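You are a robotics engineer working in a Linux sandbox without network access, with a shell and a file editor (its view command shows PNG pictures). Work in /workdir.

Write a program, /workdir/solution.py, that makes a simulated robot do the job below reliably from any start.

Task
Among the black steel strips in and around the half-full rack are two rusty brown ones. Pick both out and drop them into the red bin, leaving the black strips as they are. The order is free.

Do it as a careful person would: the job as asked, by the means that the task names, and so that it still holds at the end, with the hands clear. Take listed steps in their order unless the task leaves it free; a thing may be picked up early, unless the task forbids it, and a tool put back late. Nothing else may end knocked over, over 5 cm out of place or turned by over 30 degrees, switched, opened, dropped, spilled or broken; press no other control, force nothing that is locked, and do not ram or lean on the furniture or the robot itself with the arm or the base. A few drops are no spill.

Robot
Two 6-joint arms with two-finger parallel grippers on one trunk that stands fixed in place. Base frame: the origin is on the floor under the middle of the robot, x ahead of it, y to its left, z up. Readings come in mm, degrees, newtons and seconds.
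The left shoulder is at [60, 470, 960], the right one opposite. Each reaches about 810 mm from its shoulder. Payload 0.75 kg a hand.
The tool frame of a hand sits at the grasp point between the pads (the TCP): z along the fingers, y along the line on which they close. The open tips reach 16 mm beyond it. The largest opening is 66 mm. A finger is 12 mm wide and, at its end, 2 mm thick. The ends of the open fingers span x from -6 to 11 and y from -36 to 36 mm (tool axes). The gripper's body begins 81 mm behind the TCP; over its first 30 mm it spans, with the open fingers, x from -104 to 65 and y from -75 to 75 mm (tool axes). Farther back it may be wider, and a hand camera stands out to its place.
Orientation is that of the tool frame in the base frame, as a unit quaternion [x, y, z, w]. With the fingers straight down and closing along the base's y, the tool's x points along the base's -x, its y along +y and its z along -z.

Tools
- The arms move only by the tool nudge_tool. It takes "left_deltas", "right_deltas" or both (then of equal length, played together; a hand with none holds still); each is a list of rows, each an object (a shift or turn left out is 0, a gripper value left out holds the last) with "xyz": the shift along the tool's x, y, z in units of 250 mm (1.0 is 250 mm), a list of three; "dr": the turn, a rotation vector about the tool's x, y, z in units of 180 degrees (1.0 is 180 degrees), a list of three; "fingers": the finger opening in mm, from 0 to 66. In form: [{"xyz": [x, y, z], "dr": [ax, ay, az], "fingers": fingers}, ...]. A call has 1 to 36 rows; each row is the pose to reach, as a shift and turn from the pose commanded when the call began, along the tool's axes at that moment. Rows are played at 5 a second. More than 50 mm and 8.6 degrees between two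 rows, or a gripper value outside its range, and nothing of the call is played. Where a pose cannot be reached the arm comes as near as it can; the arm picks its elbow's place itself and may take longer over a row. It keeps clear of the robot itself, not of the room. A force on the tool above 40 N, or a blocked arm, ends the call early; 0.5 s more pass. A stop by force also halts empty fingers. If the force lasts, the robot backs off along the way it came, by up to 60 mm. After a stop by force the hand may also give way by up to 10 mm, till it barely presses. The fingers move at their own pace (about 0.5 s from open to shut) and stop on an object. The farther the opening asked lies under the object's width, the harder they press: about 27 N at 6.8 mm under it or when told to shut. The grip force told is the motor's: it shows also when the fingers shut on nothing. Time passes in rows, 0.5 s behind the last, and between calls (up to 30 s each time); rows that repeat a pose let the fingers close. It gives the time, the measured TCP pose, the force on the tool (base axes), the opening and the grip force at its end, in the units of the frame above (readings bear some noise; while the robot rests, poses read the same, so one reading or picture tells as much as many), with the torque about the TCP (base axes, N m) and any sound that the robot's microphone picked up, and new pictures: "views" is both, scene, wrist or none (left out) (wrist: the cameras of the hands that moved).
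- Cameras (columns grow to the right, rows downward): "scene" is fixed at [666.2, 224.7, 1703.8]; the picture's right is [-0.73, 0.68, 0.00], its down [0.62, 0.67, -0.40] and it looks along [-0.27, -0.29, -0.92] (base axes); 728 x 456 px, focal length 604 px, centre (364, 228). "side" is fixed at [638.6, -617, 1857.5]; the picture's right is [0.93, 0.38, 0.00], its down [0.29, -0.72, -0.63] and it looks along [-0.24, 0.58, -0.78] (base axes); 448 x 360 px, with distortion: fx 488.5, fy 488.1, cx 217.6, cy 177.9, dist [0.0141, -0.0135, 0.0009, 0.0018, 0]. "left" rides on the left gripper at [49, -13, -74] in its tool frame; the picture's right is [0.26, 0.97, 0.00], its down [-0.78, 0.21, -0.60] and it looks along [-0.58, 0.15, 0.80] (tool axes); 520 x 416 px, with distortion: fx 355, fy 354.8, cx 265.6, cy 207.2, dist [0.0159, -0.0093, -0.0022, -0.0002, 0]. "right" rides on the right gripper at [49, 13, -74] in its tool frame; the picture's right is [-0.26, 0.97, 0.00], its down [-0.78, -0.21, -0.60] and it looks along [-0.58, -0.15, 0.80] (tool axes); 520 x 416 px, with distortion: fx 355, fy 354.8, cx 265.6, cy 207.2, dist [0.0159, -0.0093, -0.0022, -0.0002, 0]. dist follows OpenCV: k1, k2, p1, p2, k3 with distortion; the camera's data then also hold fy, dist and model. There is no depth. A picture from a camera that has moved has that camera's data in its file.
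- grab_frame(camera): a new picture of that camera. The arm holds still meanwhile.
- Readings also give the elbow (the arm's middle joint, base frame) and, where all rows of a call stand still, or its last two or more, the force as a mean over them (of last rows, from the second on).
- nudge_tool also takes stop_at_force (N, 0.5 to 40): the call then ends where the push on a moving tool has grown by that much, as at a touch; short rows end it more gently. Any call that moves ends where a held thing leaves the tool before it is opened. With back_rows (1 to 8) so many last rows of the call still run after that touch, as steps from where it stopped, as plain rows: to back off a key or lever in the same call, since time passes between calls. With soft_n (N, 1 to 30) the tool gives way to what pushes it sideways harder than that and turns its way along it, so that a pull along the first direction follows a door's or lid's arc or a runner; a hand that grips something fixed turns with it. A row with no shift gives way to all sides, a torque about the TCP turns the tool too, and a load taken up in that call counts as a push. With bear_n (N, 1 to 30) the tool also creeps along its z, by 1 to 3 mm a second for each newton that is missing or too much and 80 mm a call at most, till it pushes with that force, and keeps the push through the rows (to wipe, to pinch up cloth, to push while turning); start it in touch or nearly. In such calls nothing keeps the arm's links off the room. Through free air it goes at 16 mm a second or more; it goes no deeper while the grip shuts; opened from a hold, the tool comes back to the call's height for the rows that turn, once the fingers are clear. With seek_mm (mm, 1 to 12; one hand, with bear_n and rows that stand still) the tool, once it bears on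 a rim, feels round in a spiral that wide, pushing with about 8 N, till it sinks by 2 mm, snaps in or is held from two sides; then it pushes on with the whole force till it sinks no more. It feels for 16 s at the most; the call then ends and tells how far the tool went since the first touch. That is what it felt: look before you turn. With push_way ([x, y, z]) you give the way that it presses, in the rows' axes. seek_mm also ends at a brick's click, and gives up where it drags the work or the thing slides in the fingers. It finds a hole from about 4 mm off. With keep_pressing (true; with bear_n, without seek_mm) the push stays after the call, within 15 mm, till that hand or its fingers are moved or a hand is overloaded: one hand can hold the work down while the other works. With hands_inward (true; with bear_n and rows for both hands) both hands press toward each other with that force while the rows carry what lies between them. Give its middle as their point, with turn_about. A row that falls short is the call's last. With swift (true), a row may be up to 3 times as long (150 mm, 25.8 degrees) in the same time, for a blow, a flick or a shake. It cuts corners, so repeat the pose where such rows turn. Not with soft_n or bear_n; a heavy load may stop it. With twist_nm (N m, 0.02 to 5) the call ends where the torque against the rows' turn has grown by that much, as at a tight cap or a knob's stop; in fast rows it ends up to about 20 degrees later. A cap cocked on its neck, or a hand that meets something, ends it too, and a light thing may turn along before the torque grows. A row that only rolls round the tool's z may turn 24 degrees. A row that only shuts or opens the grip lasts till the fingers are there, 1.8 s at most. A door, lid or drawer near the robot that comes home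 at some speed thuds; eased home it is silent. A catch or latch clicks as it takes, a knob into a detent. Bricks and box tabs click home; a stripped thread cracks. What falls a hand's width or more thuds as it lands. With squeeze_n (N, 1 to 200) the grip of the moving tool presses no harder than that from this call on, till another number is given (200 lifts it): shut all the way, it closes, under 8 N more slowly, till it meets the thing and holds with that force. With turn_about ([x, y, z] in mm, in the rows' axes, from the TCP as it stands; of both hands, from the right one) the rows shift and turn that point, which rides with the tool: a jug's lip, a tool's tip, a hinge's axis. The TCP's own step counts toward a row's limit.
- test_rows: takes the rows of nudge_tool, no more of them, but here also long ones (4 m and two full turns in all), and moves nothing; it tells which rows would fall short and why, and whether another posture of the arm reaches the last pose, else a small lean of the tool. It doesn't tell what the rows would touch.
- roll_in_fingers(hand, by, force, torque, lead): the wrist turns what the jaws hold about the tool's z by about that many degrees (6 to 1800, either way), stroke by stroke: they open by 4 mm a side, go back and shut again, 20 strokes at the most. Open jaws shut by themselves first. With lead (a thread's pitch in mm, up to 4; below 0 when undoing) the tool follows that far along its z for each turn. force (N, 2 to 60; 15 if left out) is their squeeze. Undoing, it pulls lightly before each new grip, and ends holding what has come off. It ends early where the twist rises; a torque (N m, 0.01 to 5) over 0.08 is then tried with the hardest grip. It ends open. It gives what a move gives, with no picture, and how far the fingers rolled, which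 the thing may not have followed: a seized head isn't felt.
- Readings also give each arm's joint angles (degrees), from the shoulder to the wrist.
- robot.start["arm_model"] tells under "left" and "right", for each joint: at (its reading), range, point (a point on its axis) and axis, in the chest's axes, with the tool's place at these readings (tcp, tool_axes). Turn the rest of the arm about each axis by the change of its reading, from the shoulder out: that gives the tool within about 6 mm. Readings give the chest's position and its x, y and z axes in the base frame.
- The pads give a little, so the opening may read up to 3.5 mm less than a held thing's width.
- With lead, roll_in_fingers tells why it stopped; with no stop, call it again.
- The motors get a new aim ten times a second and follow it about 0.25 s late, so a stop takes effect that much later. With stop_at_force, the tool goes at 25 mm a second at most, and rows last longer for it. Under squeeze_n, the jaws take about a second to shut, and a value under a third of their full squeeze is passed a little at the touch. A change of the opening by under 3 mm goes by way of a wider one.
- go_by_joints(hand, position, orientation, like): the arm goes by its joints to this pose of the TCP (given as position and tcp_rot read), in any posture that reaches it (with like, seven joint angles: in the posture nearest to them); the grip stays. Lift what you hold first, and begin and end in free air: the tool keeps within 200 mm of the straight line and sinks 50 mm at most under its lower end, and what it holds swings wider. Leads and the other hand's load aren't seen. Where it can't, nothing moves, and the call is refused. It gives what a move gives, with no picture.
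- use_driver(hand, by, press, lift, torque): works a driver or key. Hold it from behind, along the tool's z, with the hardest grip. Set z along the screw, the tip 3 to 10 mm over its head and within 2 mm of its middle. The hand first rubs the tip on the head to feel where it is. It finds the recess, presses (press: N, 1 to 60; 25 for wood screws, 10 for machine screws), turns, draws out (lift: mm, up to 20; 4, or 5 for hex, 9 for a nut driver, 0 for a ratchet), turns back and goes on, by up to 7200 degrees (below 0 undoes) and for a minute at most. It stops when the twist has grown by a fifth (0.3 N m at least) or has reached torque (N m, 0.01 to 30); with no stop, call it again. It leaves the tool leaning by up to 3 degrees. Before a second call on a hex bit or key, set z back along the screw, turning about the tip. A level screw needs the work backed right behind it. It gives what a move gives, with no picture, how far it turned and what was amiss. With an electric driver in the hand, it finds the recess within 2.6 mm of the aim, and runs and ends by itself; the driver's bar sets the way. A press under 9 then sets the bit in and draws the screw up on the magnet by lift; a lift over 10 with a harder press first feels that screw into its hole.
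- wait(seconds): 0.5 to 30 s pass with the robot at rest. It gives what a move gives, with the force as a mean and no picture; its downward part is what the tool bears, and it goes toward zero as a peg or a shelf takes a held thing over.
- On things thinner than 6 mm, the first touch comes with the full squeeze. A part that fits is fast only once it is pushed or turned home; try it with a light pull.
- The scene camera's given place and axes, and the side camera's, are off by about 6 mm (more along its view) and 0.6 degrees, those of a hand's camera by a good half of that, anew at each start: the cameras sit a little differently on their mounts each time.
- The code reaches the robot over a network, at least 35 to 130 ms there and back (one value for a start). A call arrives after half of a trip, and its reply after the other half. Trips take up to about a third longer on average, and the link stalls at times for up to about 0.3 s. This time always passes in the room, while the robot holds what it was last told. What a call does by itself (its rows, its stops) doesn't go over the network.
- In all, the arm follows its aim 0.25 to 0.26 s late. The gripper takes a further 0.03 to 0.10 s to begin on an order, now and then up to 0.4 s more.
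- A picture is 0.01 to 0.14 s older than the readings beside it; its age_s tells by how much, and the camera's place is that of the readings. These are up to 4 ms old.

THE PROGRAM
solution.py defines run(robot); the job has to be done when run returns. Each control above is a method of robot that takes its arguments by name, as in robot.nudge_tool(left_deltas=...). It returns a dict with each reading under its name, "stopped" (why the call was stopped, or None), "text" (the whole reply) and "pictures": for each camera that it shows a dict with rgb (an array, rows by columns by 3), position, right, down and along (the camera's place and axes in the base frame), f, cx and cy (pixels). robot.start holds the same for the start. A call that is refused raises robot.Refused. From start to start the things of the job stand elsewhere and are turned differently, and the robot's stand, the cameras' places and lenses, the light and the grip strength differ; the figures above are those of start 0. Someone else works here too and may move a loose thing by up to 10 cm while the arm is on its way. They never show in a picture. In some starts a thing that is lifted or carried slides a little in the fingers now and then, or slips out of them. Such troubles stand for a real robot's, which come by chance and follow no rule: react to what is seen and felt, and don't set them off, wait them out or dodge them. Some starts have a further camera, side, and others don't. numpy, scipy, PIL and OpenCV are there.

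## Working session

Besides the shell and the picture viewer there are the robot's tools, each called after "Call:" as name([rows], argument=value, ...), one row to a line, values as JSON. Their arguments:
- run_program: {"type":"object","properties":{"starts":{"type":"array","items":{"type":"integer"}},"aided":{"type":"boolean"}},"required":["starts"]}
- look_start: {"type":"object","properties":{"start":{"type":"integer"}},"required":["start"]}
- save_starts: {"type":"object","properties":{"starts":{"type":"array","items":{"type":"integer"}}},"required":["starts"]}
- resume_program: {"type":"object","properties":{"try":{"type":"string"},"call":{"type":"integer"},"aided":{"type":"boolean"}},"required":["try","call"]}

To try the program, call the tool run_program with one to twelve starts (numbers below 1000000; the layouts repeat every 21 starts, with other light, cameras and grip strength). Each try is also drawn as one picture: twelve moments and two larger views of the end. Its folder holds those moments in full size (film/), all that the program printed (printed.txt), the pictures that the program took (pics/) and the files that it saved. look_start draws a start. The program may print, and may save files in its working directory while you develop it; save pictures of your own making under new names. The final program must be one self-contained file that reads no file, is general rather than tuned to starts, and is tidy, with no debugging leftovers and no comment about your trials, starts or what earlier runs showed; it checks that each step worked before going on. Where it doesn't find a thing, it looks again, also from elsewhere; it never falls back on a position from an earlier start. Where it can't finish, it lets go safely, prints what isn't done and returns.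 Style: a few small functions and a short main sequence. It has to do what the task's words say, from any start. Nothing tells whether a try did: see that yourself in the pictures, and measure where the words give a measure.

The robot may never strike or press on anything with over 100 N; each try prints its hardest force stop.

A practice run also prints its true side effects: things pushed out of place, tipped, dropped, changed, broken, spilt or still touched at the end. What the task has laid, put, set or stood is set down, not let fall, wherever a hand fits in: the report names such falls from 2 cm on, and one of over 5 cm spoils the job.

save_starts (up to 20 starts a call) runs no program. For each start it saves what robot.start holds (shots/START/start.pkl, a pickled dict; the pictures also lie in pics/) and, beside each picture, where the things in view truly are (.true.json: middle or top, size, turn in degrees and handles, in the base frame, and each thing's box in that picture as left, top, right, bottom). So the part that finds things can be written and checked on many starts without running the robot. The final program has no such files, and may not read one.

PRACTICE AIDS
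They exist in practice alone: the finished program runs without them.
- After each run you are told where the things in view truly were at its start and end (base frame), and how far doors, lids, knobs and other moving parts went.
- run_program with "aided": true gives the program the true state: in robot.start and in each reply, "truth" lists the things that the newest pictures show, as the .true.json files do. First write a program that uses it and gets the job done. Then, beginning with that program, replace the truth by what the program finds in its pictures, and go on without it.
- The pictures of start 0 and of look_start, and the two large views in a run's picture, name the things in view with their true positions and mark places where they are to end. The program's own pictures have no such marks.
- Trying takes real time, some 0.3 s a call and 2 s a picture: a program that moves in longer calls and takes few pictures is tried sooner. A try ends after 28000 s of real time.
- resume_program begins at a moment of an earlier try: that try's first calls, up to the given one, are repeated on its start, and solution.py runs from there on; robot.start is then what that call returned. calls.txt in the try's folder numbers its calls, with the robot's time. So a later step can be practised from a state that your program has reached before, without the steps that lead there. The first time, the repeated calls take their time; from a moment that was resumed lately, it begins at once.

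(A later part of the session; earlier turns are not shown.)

View /tmp/o.png

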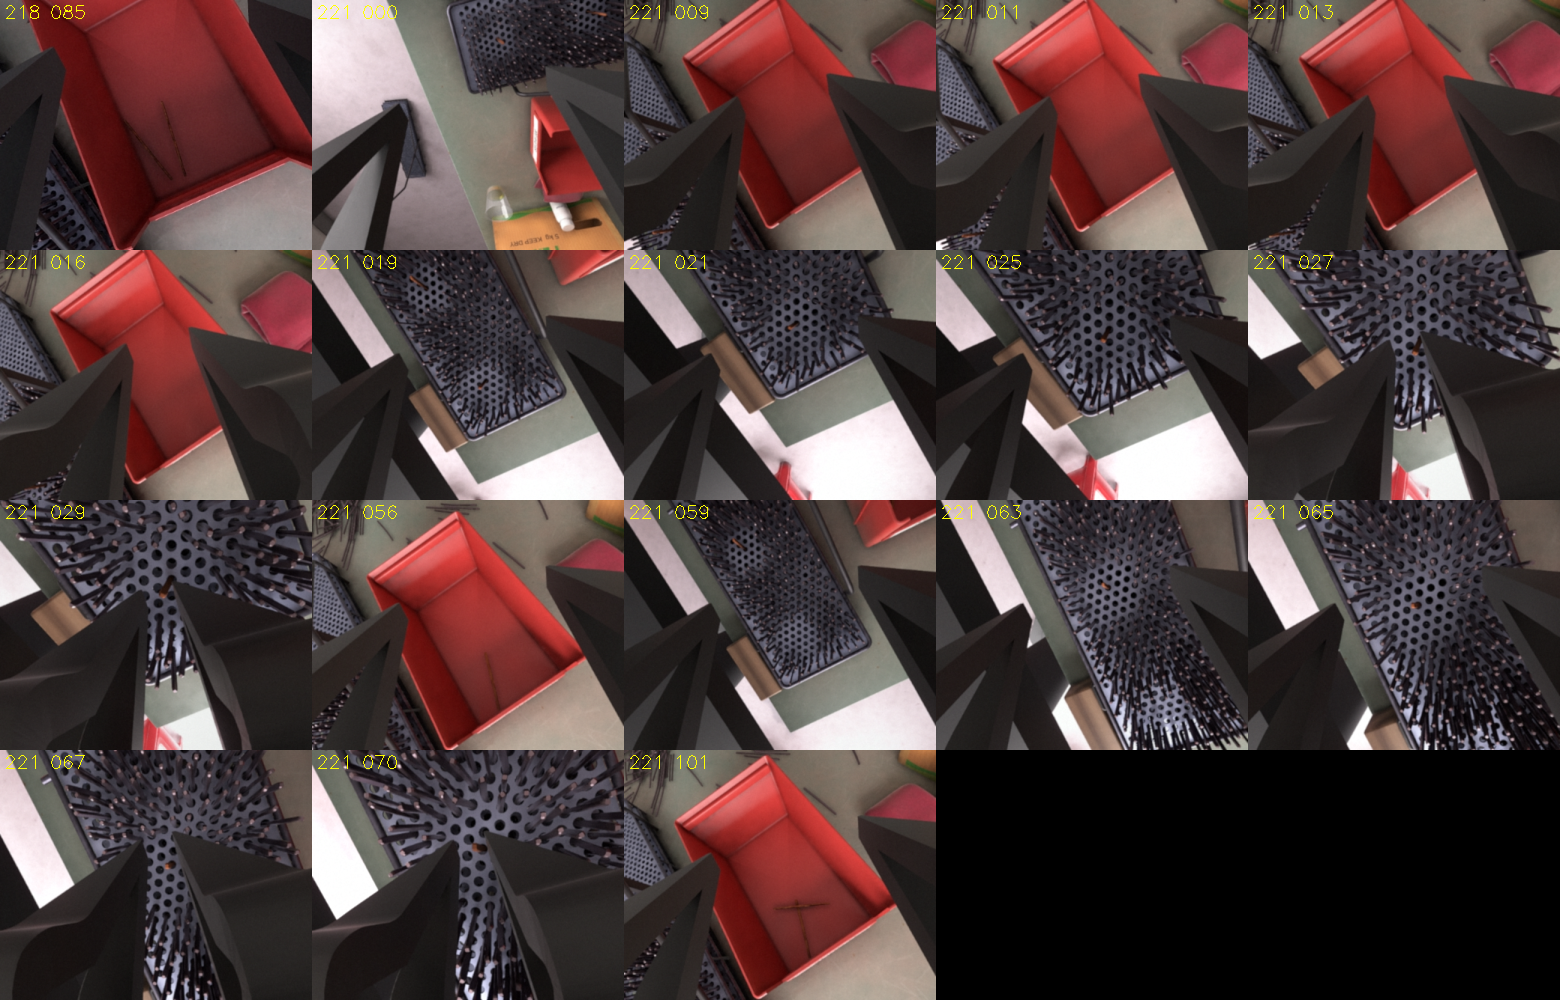

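Call:
run_program(starts=[224,225,226,227,228,229,230,231,232,31415,77777,500123])

```text
start 224: the program ran to its end; ended at 86 s after 76 calls; force stops 0; side effects: none; picture: runs/031_start224/film.png
truly, at the start (base frame, mm): rusty strip middle [310.0, 82.0, 788.0], turned 67.0 degrees; reject bin middle [545.0, 85.0, 802.0], turned -161.0 degrees; rusty strip middle [313.0, -48.0, 788.0], turned 127.0 degrees; racked strip middle [284.0, -65.0, 788.0], turned 33.0 degrees; racked strip middle [279.0, -57.0, 788.0], turned -40.0 degrees; racked strip middle [272.0, -66.0, 788.0], turned -166.0 degrees; racked strip middle [279.0, -75.0, 788.0], turned -34.0 degrees; racked strip middle [294.0, -66.0, 788.0], turned -79.0 degrees; racked strip middle [289.0, -74.0, 788.0], turned 20.0 degrees; racked strip middle [284.0, -47.0, 788.0], turned 33.0 degrees; racked strip middle [282.0, -82.0, 788.0], turned 164.0 degrees; racked strip middle [274.0, -47.0, 788.0], turned 91.0 degrees; racked strip middle [298.0, -75.0, 788.0], turned -125.0 degrees; racked strip middle [272.0, -82.0, 788.0], turned 154.0 degrees; racked strip middle [293.0, -82.0, 788.0], turned 92.0 degrees; racked strip middle [278.0, -39.0, 788.0], turned -174.0 degrees
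truly, at the end (base frame, mm): rusty strip middle [529.0, 58.0, 745.0], turned -141.0 degrees; reject bin middle [545.0, 85.0, 802.0], turned -161.0 degrees; rusty strip middle [541.0, 14.0, 745.0], turned 156.0 degrees; racked strip middle [317.0, -92.0, 788.0], turned 14.0 degrees; racked strip middle [307.0, -91.0, 788.0], turned 143.0 degrees; racked strip middle [277.0, -92.0, 788.0], turned 44.0 degrees; racked strip middle [298.0, -91.0, 788.0], turned 109.0 degrees; racked strip middle [288.0, -91.0, 788.0], turned -82.0 degrees; racked strip middle [328.0, -91.0, 788.0], turned -38.0 degrees; racked strip middle [338.0, -91.0, 788.0], turned 125.0 degrees; racked strip middle [347.0, -92.0, 788.0], turned 13.0 degrees; racked strip middle [302.0, -83.0, 787.0], turned -2.0 degrees; racked strip middle [322.0, -83.0, 788.0], turned -165.0 degrees; racked strip middle [312.0, -82.0, 787.0], turned -42.0 degrees; racked strip middle [282.0, -82.0, 788.0], turned 164.0 degrees; racked strip middle [293.0, -82.0, 788.0], turned 92.0 degrees
Both rusty strips are in the bin.

start 225: the program ran to its end; ended at 85 s after 75 calls; force stops 0; side effects: none; picture: runs/031_start225/film.png
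truly, at the start (base frame, mm): rusty strip middle [310.0, 132.0, 788.0], turned 67.0 degrees; reject bin middle [565.0, 106.0, 802.0], turned -8.0 degrees; rusty strip middle [313.0, 2.0, 788.0], turned 127.0 degrees; racked strip middle [282.0, -32.0, 788.0], turned 164.0 degrees; racked strip middle [293.0, -32.0, 788.0], turned 92.0 degrees; racked strip middle [288.0, -42.0, 788.0], turned -80.0 degrees; racked strip middle [279.0, -41.0, 788.0], turned 42.0 degrees; racked strip middle [289.0, -24.0, 788.0], turned 20.0 degrees; racked strip middle [298.0, -41.0, 788.0], turned 109.0 degrees; racked strip middle [279.0, -25.0, 788.0], turned -34.0 degrees; racked strip middle [298.0, -25.0, 788.0], turned -125.0 degrees; racked strip middle [272.0, -32.0, 788.0], turned 154.0 degrees; racked strip middle [304.0, -33.0, 788.0], turned -1.0 degrees; racked strip middle [294.0, -16.0, 788.0], turned -79.0 degrees; racked strip middle [284.0, -15.0, 788.0], turned 33.0 degrees; racked strip middle [307.0, -41.0, 788.0], turned 143.0 degrees
truly, at the end (base frame, mm): rusty strip middle [510.0, 48.0, 747.0], turned 106.0 degrees; reject bin middle [565.0, 106.0, 802.0], turned -8.0 degrees; rusty strip middle [514.0, 63.0, 745.0], turned -103.0 degrees; racked strip middle [305.0, 227.0, 788.0], turned 175.0 degrees; racked strip middle [295.0, 211.0, 788.0], turned 114.0 degrees; racked strip middle [351.0, 253.0, 788.0], turned 121.0 degrees; racked strip middle [290.0, 202.0, 788.0], turned 153.0 degrees; half-full plating rack middle [324.0, 231.0, 1026.0], turned -91.0 degrees; racked strip middle [340.0, 235.0, 788.0], turned 176.0 degrees; racked strip middle [362.0, 253.0, 788.0], turned 23.0 degrees; racked strip middle [356.0, 245.0, 788.0], turned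 108.0 degrees; racked strip middle [295.0, 193.0, 788.0], turned -16.0 degrees; racked strip middle [352.0, 235.0, 788.0], turned -21.0 degrees; racked strip middle [370.0, 253.0, 787.0], turned -31.0 degrees; racked strip middle [367.0, 245.0, 787.0], turned 178.0 degrees; racked strip middle [355.0, 226.0, 788.0], turned -134.0 degrees
Both rusty strips are in the bin.

start 226: the program ran to its end; ended at 81 s after 67 calls; force stops 0; side effects: none; picture: runs/031_start226/film.png
truly, at the start (base frame, mm): rusty strip middle [310.0, 32.0, 788.0], turned 67.0 degrees; reject bin middle [544.0, -28.0, 802.0], turned 16.0 degrees; racked strip middle [319.0, -142.0, 788.0], turned 11.0 degrees; racked strip middle [329.0, -143.0, 788.0], turned -54.0 degrees; racked strip middle [338.0, -141.0, 788.0], turned 125.0 degrees; racked strip middle [334.0, -133.0, 788.0], turned 16.0 degrees; racked strip middle [349.0, -142.0, 788.0], turned 13.0 degrees; racked strip middle [344.0, -133.0, 788.0], turned 8.0 degrees; racked strip middle [327.0, -124.0, 788.0], turned 157.0 degrees; racked strip middle [338.0, -126.0, 788.0], turned -117.0 degrees; racked strip middle [358.0, -141.0, 788.0], turned 73.0 degrees; racked strip middle [354.0, -134.0, 788.0], turned -5.0 degrees; racked strip middle [348.0, -124.0, 788.0], turned 105.0 degrees; racked strip middle [343.0, -117.0, 788.0], turned -99.0 degrees; racked strip middle [363.0, -133.0, 788.0], turned 116.0 degrees; racked strip middle [368.0, -141.0, 788.0], turned 95.0 degrees
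truly, at the end (base frame, mm): rusty strip middle [536.0, -68.0, 747.0], turned -131.0 degrees; reject bin middle [544.0, -28.0, 802.0], turned 16.0 degrees; rusty strip middle [527.0, -67.0, 745.0], turned -116.0 degrees; racked strip middle [298.0, -142.0, 788.0], turned 107.0 degrees; racked strip middle [317.0, -142.0, 787.0], turned 17.0 degrees; racked strip middle [307.0, -141.0, 788.0], turned 143.0 degrees; racked strip middle [288.0, -141.0, 788.0], turned -86.0 degrees; racked strip middle [277.0, -142.0, 787.0], turned 52.0 degrees; racked strip middle [327.0, -141.0, 787.0], turned -39.0 degrees; racked strip middle [337.0, -141.0, 788.0], turned 125.0 degrees; racked strip middle [347.0, -142.0, 787.0], turned 15.0 degrees; racked strip middle [302.0, -133.0, 787.0], turned 9.0 degrees; racked strip middle [322.0, -133.0, 788.0], turned -165.0 degrees; racked strip middle [358.0, -143.0, 788.0], turned 74.0 degrees; racked strip middle [312.0, -132.0, 787.0], turned -62.0 degrees; racked strip middle [293.0, -132.0, 788.0], turned 93.0 degrees
Both rusty strips are in the bin.

start 227: the program ran to its end; ended at 81 s after 72 calls; force stops 0; side effects: none; picture: runs/031_start227/film.png
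truly, at the start (base frame, mm): rusty strip middle [310.0, 82.0, 788.0], turned 67.0 degrees; reject bin middle [546.0, 100.0, 802.0], turned 168.0 degrees; rusty strip middle [313.0, -48.0, 788.0], turned 127.0 degrees; racked strip middle [329.0, -93.0, 788.0], turned -54.0 degrees; racked strip middle [338.0, -91.0, 788.0], turned 125.0 degrees; racked strip middle [349.0, -92.0, 788.0], turned 13.0 degrees; racked strip middle [319.0, -92.0, 788.0], turned 11.0 degrees; racked strip middle [334.0, -83.0, 788.0], turned 16.0 degrees; racked strip middle [344.0, -83.0, 788.0], turned 8.0 degrees; racked strip middle [322.0, -83.0, 788.0], turned -165.0 degrees; racked strip middle [358.0, -91.0, 788.0], turned 73.0 degrees; racked strip middle [314.0, -84.0, 788.0], turned -40.0 degrees; racked strip middle [307.0, -91.0, 788.0], turned 143.0 degrees; racked strip middle [354.0, -84.0, 788.0], turned -5.0 degrees; racked strip middle [338.0, -76.0, 788.0], turned -117.0 degrees; racked strip middle [327.0, -74.0, 788.0], turned 157.0 degrees
truly, at the end (base frame, mm): rusty strip middle [495.0, 33.0, 746.0], turned -146.0 degrees; reject bin middle [546.0, 100.0, 802.0], turned 168.0 degrees; rusty strip middle [511.0, 73.0, 745.0], turned -125.0 degrees; racked strip middle [317.0, -92.0, 788.0], turned 10.0 degrees; racked strip middle [307.0, -91.0, 788.0], turned 143.0 degrees; racked strip middle [298.0, -91.0, 788.0], turned 109.0 degrees; racked strip middle [277.0, -92.0, 788.0], turned 51.0 degrees; racked strip middle [288.0, -91.0, 788.0], turned -81.0 degrees; racked strip middle [328.0, -91.0, 787.0], turned -28.0 degrees; racked strip middle [337.0, -91.0, 788.0], turned 125.0 degrees; racked strip middle [347.0, -92.0, 788.0], turned 8.0 degrees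; racked strip middle [302.0, -83.0, 787.0], turned 21.0 degrees; racked strip middle [322.0, -83.0, 788.0], turned -165.0 degrees; racked strip middle [312.0, -82.0, 787.0], turned -64.0 degrees; racked strip middle [282.0, -82.0, 788.0], turned 164.0 degrees; racked strip middle [293.0, -82.0, 788.0], turned 93.0 degrees
Both rusty strips are in the bin.

start 228: the program ran to its end; ended at 82 s after 73 calls; force stops 0; side effects: none; picture: runs/031_start228/film.png
truly, at the start (base frame, mm): rusty strip middle [310.0, 132.0, 788.0], turned 67.0 degrees; reject bin middle [539.0, 67.0, 802.0], turned 161.0 degrees; rusty strip middle [313.0, 2.0, 788.0], turned 127.0 degrees; racked strip middle [288.0, -42.0, 788.0], turned -80.0 degrees; racked strip middle [279.0, -41.0, 788.0], turned 42.0 degrees; racked strip middle [298.0, -41.0, 788.0], turned 109.0 degrees; racked strip middle [282.0, -32.0, 788.0], turned 164.0 degrees; racked strip middle [272.0, -32.0, 788.0], turned 154.0 degrees; racked strip middle [307.0, -41.0, 788.0], turned 143.0 degrees; racked strip middle [293.0, -32.0, 788.0], turned 92.0 degrees; racked strip middle [304.0, -33.0, 788.0], turned -1.0 degrees; racked strip middle [279.0, -25.0, 788.0], turned -34.0 degrees; racked strip middle [289.0, -24.0, 788.0], turned 20.0 degrees; racked strip middle [298.0, -25.0, 788.0], turned -125.0 degrees; racked strip middle [319.0, -42.0, 788.0], turned 11.0 degrees; racked strip middle [314.0, -34.0, 788.0], turned -40.0 degrees
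truly, at the end (base frame, mm): rusty strip middle [502.0, 19.0, 747.0], turned -128.0 degrees; reject bin middle [539.0, 67.0, 802.0], turned 161.0 degrees; rusty strip middle [488.0, -5.0, 745.0], turned -5.0 degrees; racked strip middle [305.0, 227.0, 788.0], turned 175.0 degrees; racked strip middle [285.0, 211.0, 788.0], turned -74.0 degrees; racked strip middle [300.0, 218.0, 788.0], turned 19.0 degrees; racked strip middle [315.0, 227.0, 788.0], turned -167.0 degrees; racked strip middle [295.0, 211.0, 788.0], turned 115.0 degrees; racked strip middle [280.0, 200.0, 788.0], turned -129.0 degrees; racked strip middle [335.0, 243.0, 788.0], turned 41.0 degrees; racked strip middle [311.0, 219.0, 788.0], turned 63.0 degrees; racked strip middle [290.0, 202.0, 788.0], turned 153.0 degrees; racked strip middle [331.0, 234.0, 788.0], turned -92.0 degrees; racked strip middle [325.0, 227.0, 788.0], turned 178.0 degrees; racked strip middle [306.0, 210.0, 788.0], turned -101.0 degrees; racked strip middle [275.0, 191.0, 788.0], turned -92.0 degrees
Both rusty strips are in the bin.

start 229: the program ran to its end; ended at 80 s after 72 calls; force stops 0; side effects: none; picture: runs/031_start229/film.png
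truly, at the start (base frame, mm): rusty strip middle [360.0, 32.0, 788.0], turned 67.0 degrees; reject bin middle [596.0, -19.0, 802.0], turned -163.0 degrees; rusty strip middle [363.0, -98.0, 788.0], turned 127.0 degrees; racked strip middle [326.0, 75.0, 788.0], turned -27.0 degrees; racked strip middle [325.0, 57.0, 788.0], turned -102.0 degrees; racked strip middle [326.0, 91.0, 788.0], turned -92.0 degrees; racked strip middle [330.0, 67.0, 788.0], turned 123.0 degrees; racked strip middle [330.0, 84.0, 788.0], turned -177.0 degrees; racked strip middle [324.0, 40.0, 788.0], turned -158.0 degrees; racked strip middle [330.0, 48.0, 788.0], turned -71.0 degrees; racked strip middle [336.0, 74.0, 788.0], turned -48.0 degrees; racked strip middle [334.0, 58.0, 788.0], turned -168.0 degrees; racked strip middle [330.0, 100.0, 788.0], turned -131.0 degrees; racked strip middle [335.0, 92.0, 788.0], turned -174.0 degrees; racked strip middle [340.0, 65.0, 788.0], turned -99.0 degrees; racked strip middle [340.0, 85.0, 788.0], turned 121.0 degrees
truly, at the end (base frame, mm): rusty strip middle [599.0, -53.0, 746.0], turned -86.0 degrees; reject bin middle [596.0, -19.0, 802.0], turned -163.0 degrees; rusty strip middle [585.0, -57.0, 745.0], turned -63.0 degrees; racked strip middle [327.0, -142.0, 788.0], turned 46.0 degrees; racked strip middle [338.0, -141.0, 788.0], turned -82.0 degrees; racked strip middle [348.0, -141.0, 788.0], turned 109.0 degrees; racked strip middle [322.0, -132.0, 788.0], turned 154.0 degrees; racked strip middle [357.0, -141.0, 788.0], turned 143.0 degrees; racked strip middle [332.0, -132.0, 788.0], turned 164.0 degrees; racked strip middle [367.0, -142.0, 788.0], turned 13.0 degrees; racked strip middle [343.0, -132.0, 788.0], turned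 92.0 degrees; racked strip middle [352.0, -133.0, 787.0], turned -2.0 degrees; racked strip middle [327.0, -123.0, 787.0], turned -25.0 degrees; racked strip middle [337.0, -125.0, 788.0], turned 16.0 degrees; racked strip middle [362.0, -132.0, 787.0], turned -46.0 degrees; racked strip middle [348.0, -125.0, 788.0], turned -125.0 degrees
Both rusty strips are in the bin.

start 230: the program ran to its end; ended at 82 s after 70 calls; force stops 0; side effects: none; picture: runs/031_start230/film.png
truly, at the start (base frame, mm): rusty strip middle [360.0, 32.0, 788.0], turned 67.0 degrees; reject bin middle [620.0, -38.0, 802.0], turned 1.0 degrees; rusty strip middle [363.0, -98.0, 788.0], turned 127.0 degrees; racked strip middle [325.0, 57.0, 788.0], turned -102.0 degrees; racked strip middle [326.0, 75.0, 788.0], turned -27.0 degrees; racked strip middle [330.0, 67.0, 788.0], turned 123.0 degrees; racked strip middle [326.0, 91.0, 788.0], turned -92.0 degrees; racked strip middle [330.0, 84.0, 788.0], turned -177.0 degrees; racked strip middle [324.0, 40.0, 788.0], turned -158.0 degrees; racked strip middle [330.0, 48.0, 788.0], turned -71.0 degrees; racked strip middle [334.0, 58.0, 788.0], turned -168.0 degrees; racked strip middle [336.0, 74.0, 788.0], turned -48.0 degrees; racked strip middle [330.0, 100.0, 788.0], turned -131.0 degrees; racked strip middle [335.0, 92.0, 788.0], turned -174.0 degrees; racked strip middle [340.0, 65.0, 788.0], turned -99.0 degrees; racked strip middle [334.0, 40.0, 788.0], turned -173.0 degrees
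truly, at the end (base frame, mm): rusty strip middle [583.0, -58.0, 745.0], turned -135.0 degrees; reject bin middle [620.0, -38.0, 802.0], turned 1.0 degrees; rusty strip middle [604.0, -112.0, 745.0], turned 159.0 degrees; racked strip middle [327.0, -142.0, 788.0], turned 50.0 degrees; racked strip middle [338.0, -141.0, 788.0], turned -82.0 degrees; racked strip middle [348.0, -141.0, 788.0], turned 109.0 degrees; racked strip middle [322.0, -132.0, 788.0], turned 154.0 degrees; racked strip middle [332.0, -132.0, 788.0], turned 164.0 degrees; racked strip middle [357.0, -141.0, 788.0], turned 143.0 degrees; racked strip middle [343.0, -132.0, 788.0], turned 93.0 degrees; racked strip middle [367.0, -142.0, 788.0], turned 13.0 degrees; racked strip middle [352.0, -133.0, 787.0], turned 7.0 degrees; racked strip middle [327.0, -123.0, 787.0], turned -38.0 degrees; racked strip middle [337.0, -124.0, 788.0], turned 16.0 degrees; racked strip middle [378.0, -141.0, 788.0], turned -30.0 degrees; racked strip middle [362.0, -132.0, 787.0], turned -50.0 degrees
Both rusty strips are in the bin.

start 231: the program ran to its end; ended at 82 s after 75 calls; force stops 0; side effects: none; picture: runs/031_start231/film.png
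truly, at the start (base frame, mm): rusty strip middle [360.0, 82.0, 788.0], turned 67.0 degrees; reject bin middle [606.0, 101.0, 802.0], turned -8.0 degrees; rusty strip middle [363.0, -48.0, 788.0], turned 127.0 degrees; racked strip middle [322.0, -66.0, 788.0], turned -166.0 degrees; racked strip middle [322.0, -82.0, 788.0], turned 154.0 degrees; racked strip middle [324.0, -47.0, 788.0], turned 91.0 degrees; racked strip middle [329.0, -75.0, 788.0], turned -34.0 degrees; racked strip middle [329.0, -57.0, 788.0], turned -40.0 degrees; racked strip middle [334.0, -65.0, 788.0], turned 33.0 degrees; racked strip middle [329.0, -91.0, 788.0], turned 42.0 degrees; racked strip middle [332.0, -83.0, 788.0], turned 164.0 degrees; racked strip middle [328.0, -40.0, 788.0], turned -174.0 degrees; racked strip middle [334.0, -48.0, 788.0], turned 33.0 degrees; racked strip middle [323.0, -30.0, 788.0], turned 121.0 degrees; racked strip middle [339.0, -74.0, 788.0], turned 20.0 degrees; racked strip middle [344.0, -67.0, 788.0], turned -79.0 degrees
truly, at the end (base frame, mm): rusty strip middle [590.0, 48.0, 745.0], turned 152.0 degrees; reject bin middle [606.0, 101.0, 802.0], turned -8.0 degrees; rusty strip middle [596.0, 13.0, 746.0], turned -14.0 degrees; racked strip middle [338.0, -92.0, 788.0], turned -80.0 degrees; racked strip middle [329.0, -91.0, 788.0], turned 42.0 degrees; racked strip middle [322.0, -82.0, 788.0], turned 154.0 degrees; racked strip middle [332.0, -83.0, 788.0], turned 164.0 degrees; racked strip middle [343.0, -82.0, 788.0], turned 92.0 degrees; racked strip middle [352.0, -83.0, 787.0], turned 2.0 degrees; racked strip middle [329.0, -75.0, 788.0], turned -34.0 degrees; racked strip middle [355.0, 177.0, 788.0], turned 175.0 degrees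; racked strip middle [339.0, -74.0, 788.0], turned 20.0 degrees; racked strip middle [348.0, -75.0, 788.0], turned -125.0 degrees; racked strip middle [387.0, 195.0, 788.0], turned 47.0 degrees; racked strip middle [335.0, 160.0, 788.0], turned -78.0 degrees; racked strip middle [322.0, -66.0, 788.0], turned -166.0 degrees
Both rusty strips are in the bin.

start 232: the program ran to its end; ended at 85 s after 72 calls; force stops 0; side effects: none; picture: runs/031_start232/film.png
truly, at the start (base frame, mm): rusty strip middle [310.0, 82.0, 788.0], turned 67.0 degrees; reject bin middle [518.0, -16.0, 802.0], turned 175.0 degrees; rusty strip middle [313.0, -48.0, 788.0], turned 127.0 degrees; racked strip middle [307.0, -91.0, 788.0], turned 143.0 degrees; racked strip middle [319.0, -92.0, 788.0], turned 11.0 degrees; racked strip middle [329.0, -93.0, 788.0], turned -54.0 degrees; racked strip middle [298.0, -91.0, 788.0], turned 109.0 degrees; racked strip middle [288.0, -92.0, 788.0], turned -80.0 degrees; racked strip middle [338.0, -91.0, 788.0], turned 125.0 degrees; racked strip middle [279.0, -91.0, 788.0], turned 42.0 degrees; racked strip middle [314.0, -84.0, 788.0], turned -40.0 degrees; racked strip middle [304.0, -83.0, 788.0], turned -1.0 degrees; racked strip middle [322.0, -83.0, 788.0], turned -165.0 degrees; racked strip middle [349.0, -92.0, 788.0], turned 13.0 degrees; racked strip middle [293.0, -82.0, 788.0], turned 92.0 degrees; racked strip middle [334.0, -83.0, 788.0], turned 16.0 degrees
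truly, at the end (base frame, mm): rusty strip middle [476.0, -52.0, 745.0], turned -128.0 degrees; reject bin middle [518.0, -16.0, 802.0], turned 175.0 degrees; rusty strip middle [491.0, -60.0, 746.0], turned -114.0 degrees; racked strip middle [317.0, -92.0, 788.0], turned 14.0 degrees; racked strip middle [307.0, -91.0, 788.0], turned 143.0 degrees; racked strip middle [277.0, -92.0, 788.0], turned 41.0 degrees; racked strip middle [298.0, -91.0, 788.0], turned 109.0 degrees; racked strip middle [288.0, -91.0, 788.0], turned -81.0 degrees; racked strip middle [328.0, -91.0, 788.0], turned -37.0 degrees; racked strip middle [338.0, -91.0, 788.0], turned 125.0 degrees; racked strip middle [347.0, -92.0, 788.0], turned 13.0 degrees; racked strip middle [302.0, -83.0, 787.0], turned -3.0 degrees; racked strip middle [322.0, -83.0, 788.0], turned -165.0 degrees; racked strip middle [312.0, -82.0, 788.0], turned -39.0 degrees; racked strip middle [282.0, -82.0, 788.0], turned 164.0 degrees; racked strip middle [293.0, -82.0, 788.0], turned 92.0 degrees
Both rusty strips are in the bin.

start 31415: the program ran to its end; ended at 82 s after 70 calls; force stops 0; side effects: none; picture: runs/031_start31415/film.png
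truly, at the start (base frame, mm): rusty strip middle [360.0, 32.0, 788.0], turned 67.0 degrees; reject bin middle [620.0, -38.0, 802.0], turned 1.0 degrees; rusty strip middle [363.0, -98.0, 788.0], turned 127.0 degrees; racked strip middle [326.0, 91.0, 788.0], turned -92.0 degrees; racked strip middle [326.0, 75.0, 788.0], turned -27.0 degrees; racked strip middle [330.0, 84.0, 788.0], turned -177.0 degrees; racked strip middle [325.0, 57.0, 788.0], turned -102.0 degrees; racked strip middle [330.0, 67.0, 788.0], turned 123.0 degrees; racked strip middle [330.0, 100.0, 788.0], turned -131.0 degrees; racked strip middle [335.0, 92.0, 788.0], turned -174.0 degrees; racked strip middle [336.0, 74.0, 788.0], turned -48.0 degrees; racked strip middle [334.0, 58.0, 788.0], turned -168.0 degrees; racked strip middle [340.0, 85.0, 788.0], turned 121.0 degrees; racked strip middle [324.0, 40.0, 788.0], turned -158.0 degrees; racked strip middle [330.0, 48.0, 788.0], turned -71.0 degrees; racked strip middle [336.0, 110.0, 788.0], turned -76.0 degrees
truly, at the end (base frame, mm): rusty strip middle [570.0, -91.0, 745.0], turned -80.0 degrees; reject bin middle [620.0, -38.0, 802.0], turned 1.0 degrees; rusty strip middle [608.0, -46.0, 745.0], turned -162.0 degrees; racked strip middle [327.0, -142.0, 788.0], turned 34.0 degrees; racked strip middle [338.0, -142.0, 788.0], turned -80.0 degrees; racked strip middle [348.0, -141.0, 788.0], turned 109.0 degrees; racked strip middle [322.0, -132.0, 788.0], turned 154.0 degrees; racked strip middle [357.0, -141.0, 788.0], turned 143.0 degrees; racked strip middle [332.0, -132.0, 788.0], turned 164.0 degrees; racked strip middle [367.0, -142.0, 788.0], turned 17.0 degrees; racked strip middle [343.0, -132.0, 788.0], turned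 92.0 degrees; racked strip middle [352.0, -133.0, 787.0], turned 2.0 degrees; racked strip middle [327.0, -123.0, 787.0], turned -27.0 degrees; racked strip middle [337.0, -124.0, 788.0], turned 22.0 degrees; racked strip middle [378.0, -141.0, 788.0], turned -44.0 degrees; racked strip middle [362.0, -132.0, 787.0], turned -33.0 degrees
Both rusty strips are in the bin.

start 77777: the program ran to its end; ended at 82 s after 72 calls; force stops 0; side effects: none; picture: runs/031_start77777/film.png
truly, at the start (base frame, mm): rusty strip middle [310.0, 82.0, 788.0], turned 67.0 degrees; reject bin middle [545.0, 85.0, 802.0], turned -161.0 degrees; rusty strip middle [313.0, -48.0, 788.0], turned 127.0 degrees; racked strip middle [272.0, -82.0, 788.0], turned 154.0 degrees; racked strip middle [282.0, -83.0, 788.0], turned 164.0 degrees; racked strip middle [279.0, -91.0, 788.0], turned 42.0 degrees; racked strip middle [279.0, -75.0, 788.0], turned -34.0 degrees; racked strip middle [288.0, -92.0, 788.0], turned -80.0 degrees; racked strip middle [289.0, -74.0, 788.0], turned 20.0 degrees; racked strip middle [293.0, -82.0, 788.0], turned 92.0 degrees; racked strip middle [272.0, -66.0, 788.0], turned -166.0 degrees; racked strip middle [284.0, -65.0, 788.0], turned 33.0 degrees; racked strip middle [298.0, -91.0, 788.0], turned 109.0 degrees; racked strip middle [298.0, -75.0, 788.0], turned -125.0 degrees; racked strip middle [294.0, -67.0, 788.0], turned -79.0 degrees; racked strip middle [279.0, -57.0, 788.0], turned -40.0 degrees
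truly, at the end (base frame, mm): rusty strip middle [520.0, 4.0, 745.0], turned 133.0 degrees; reject bin middle [545.0, 85.0, 802.0], turned -161.0 degrees; rusty strip middle [526.0, 13.0, 745.0], turned -40.0 degrees; racked strip middle [317.0, -92.0, 787.0], turned 17.0 degrees; racked strip middle [277.0, -92.0, 787.0], turned 47.0 degrees; racked strip middle [307.0, -91.0, 788.0], turned 143.0 degrees; racked strip middle [298.0, -91.0, 788.0], turned 109.0 degrees; racked strip middle [288.0, -91.0, 788.0], turned -83.0 degrees; racked strip middle [305.0, 177.0, 788.0], turned 175.0 degrees; racked strip middle [327.0, -91.0, 787.0], turned -12.0 degrees; racked strip middle [337.0, -91.0, 788.0], turned 125.0 degrees; racked strip middle [285.0, 161.0, 788.0], turned -80.0 degrees; racked strip middle [347.0, -92.0, 787.0], turned 15.0 degrees; racked strip middle [300.0, 168.0, 787.0], turned 26.0 degrees; racked strip middle [358.0, -93.0, 788.0], turned 75.0 degrees; racked strip middle [302.0, -83.0, 787.0], turned -23.0 degrees
Both rusty strips are in the bin.

start 500123: the program ran to its end; ended at 85 s after 77 calls; force stops 0; side effects: none; picture: runs/031_start500123/film.png
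truly, at the start (base frame, mm): rusty strip middle [310.0, 82.0, 788.0], turned 67.0 degrees; reject bin middle [537.0, 103.0, 802.0], turned -16.0 degrees; rusty strip middle [313.0, -48.0, 788.0], turned 127.0 degrees; racked strip middle [280.0, 150.0, 788.0], turned -131.0 degrees; racked strip middle [276.0, 141.0, 788.0], turned -92.0 degrees; racked strip middle [286.0, 160.0, 788.0], turned -76.0 degrees; racked strip middle [285.0, 142.0, 788.0], turned -174.0 degrees; racked strip middle [280.0, 134.0, 788.0], turned -177.0 degrees; racked strip middle [290.0, 151.0, 788.0], turned 152.0 degrees; racked strip middle [276.0, 125.0, 788.0], turned -27.0 degrees; racked strip middle [295.0, 160.0, 788.0], turned 114.0 degrees; racked strip middle [290.0, 135.0, 788.0], turned 121.0 degrees; racked strip middle [297.0, 142.0, 788.0], turned -14.0 degrees; racked strip middle [286.0, 124.0, 788.0], turned -48.0 degrees; racked strip middle [302.0, 169.0, 788.0], turned 22.0 degrees; racked strip middle [302.0, 151.0, 788.0], turned 15.0 degrees
truly, at the end (base frame, mm): rusty strip middle [509.0, 73.0, 745.0], turned -124.0 degrees; reject bin middle [537.0, 103.0, 802.0], turned -16.0 degrees; rusty strip middle [533.0, 86.0, 746.0], turned -120.0 degrees; racked strip middle [305.0, 177.0, 788.0], turned 175.0 degrees; racked strip middle [285.0, 161.0, 788.0], turned -79.0 degrees; racked strip middle [300.0, 168.0, 787.0], turned 23.0 degrees; racked strip middle [315.0, 176.0, 788.0], turned -166.0 degrees; racked strip middle [336.0, 193.0, 788.0], turned 42.0 degrees; racked strip middle [317.0, -92.0, 787.0], turned 16.0 degrees; racked strip middle [307.0, -91.0, 788.0], turned 143.0 degrees; racked strip middle [295.0, 161.0, 788.0], turned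 114.0 degrees; racked strip middle [277.0, -92.0, 787.0], turned 42.0 degrees; racked strip middle [298.0, -91.0, 788.0], turned 109.0 degrees; racked strip middle [288.0, -91.0, 788.0], turned -81.0 degrees; racked strip middle [331.0, 186.0, 787.0], turned -85.0 degrees; racked strip middle [311.0, 169.0, 788.0], turned 63.0 degrees
Both rusty strips are in the bin.
```

```bash
cd /workdir && cmp solution.py runs/031_start500123/solution.py && cmp solution.py runs/030_start212/solution.py && echo same; grep -c -E "DBG|pickle|open\(" solution.py; cat runs/03[01]_start*/printed.txt | sort | uniq -c
```

```text
same
0
     24 Both rusty strips are in the bin.
```

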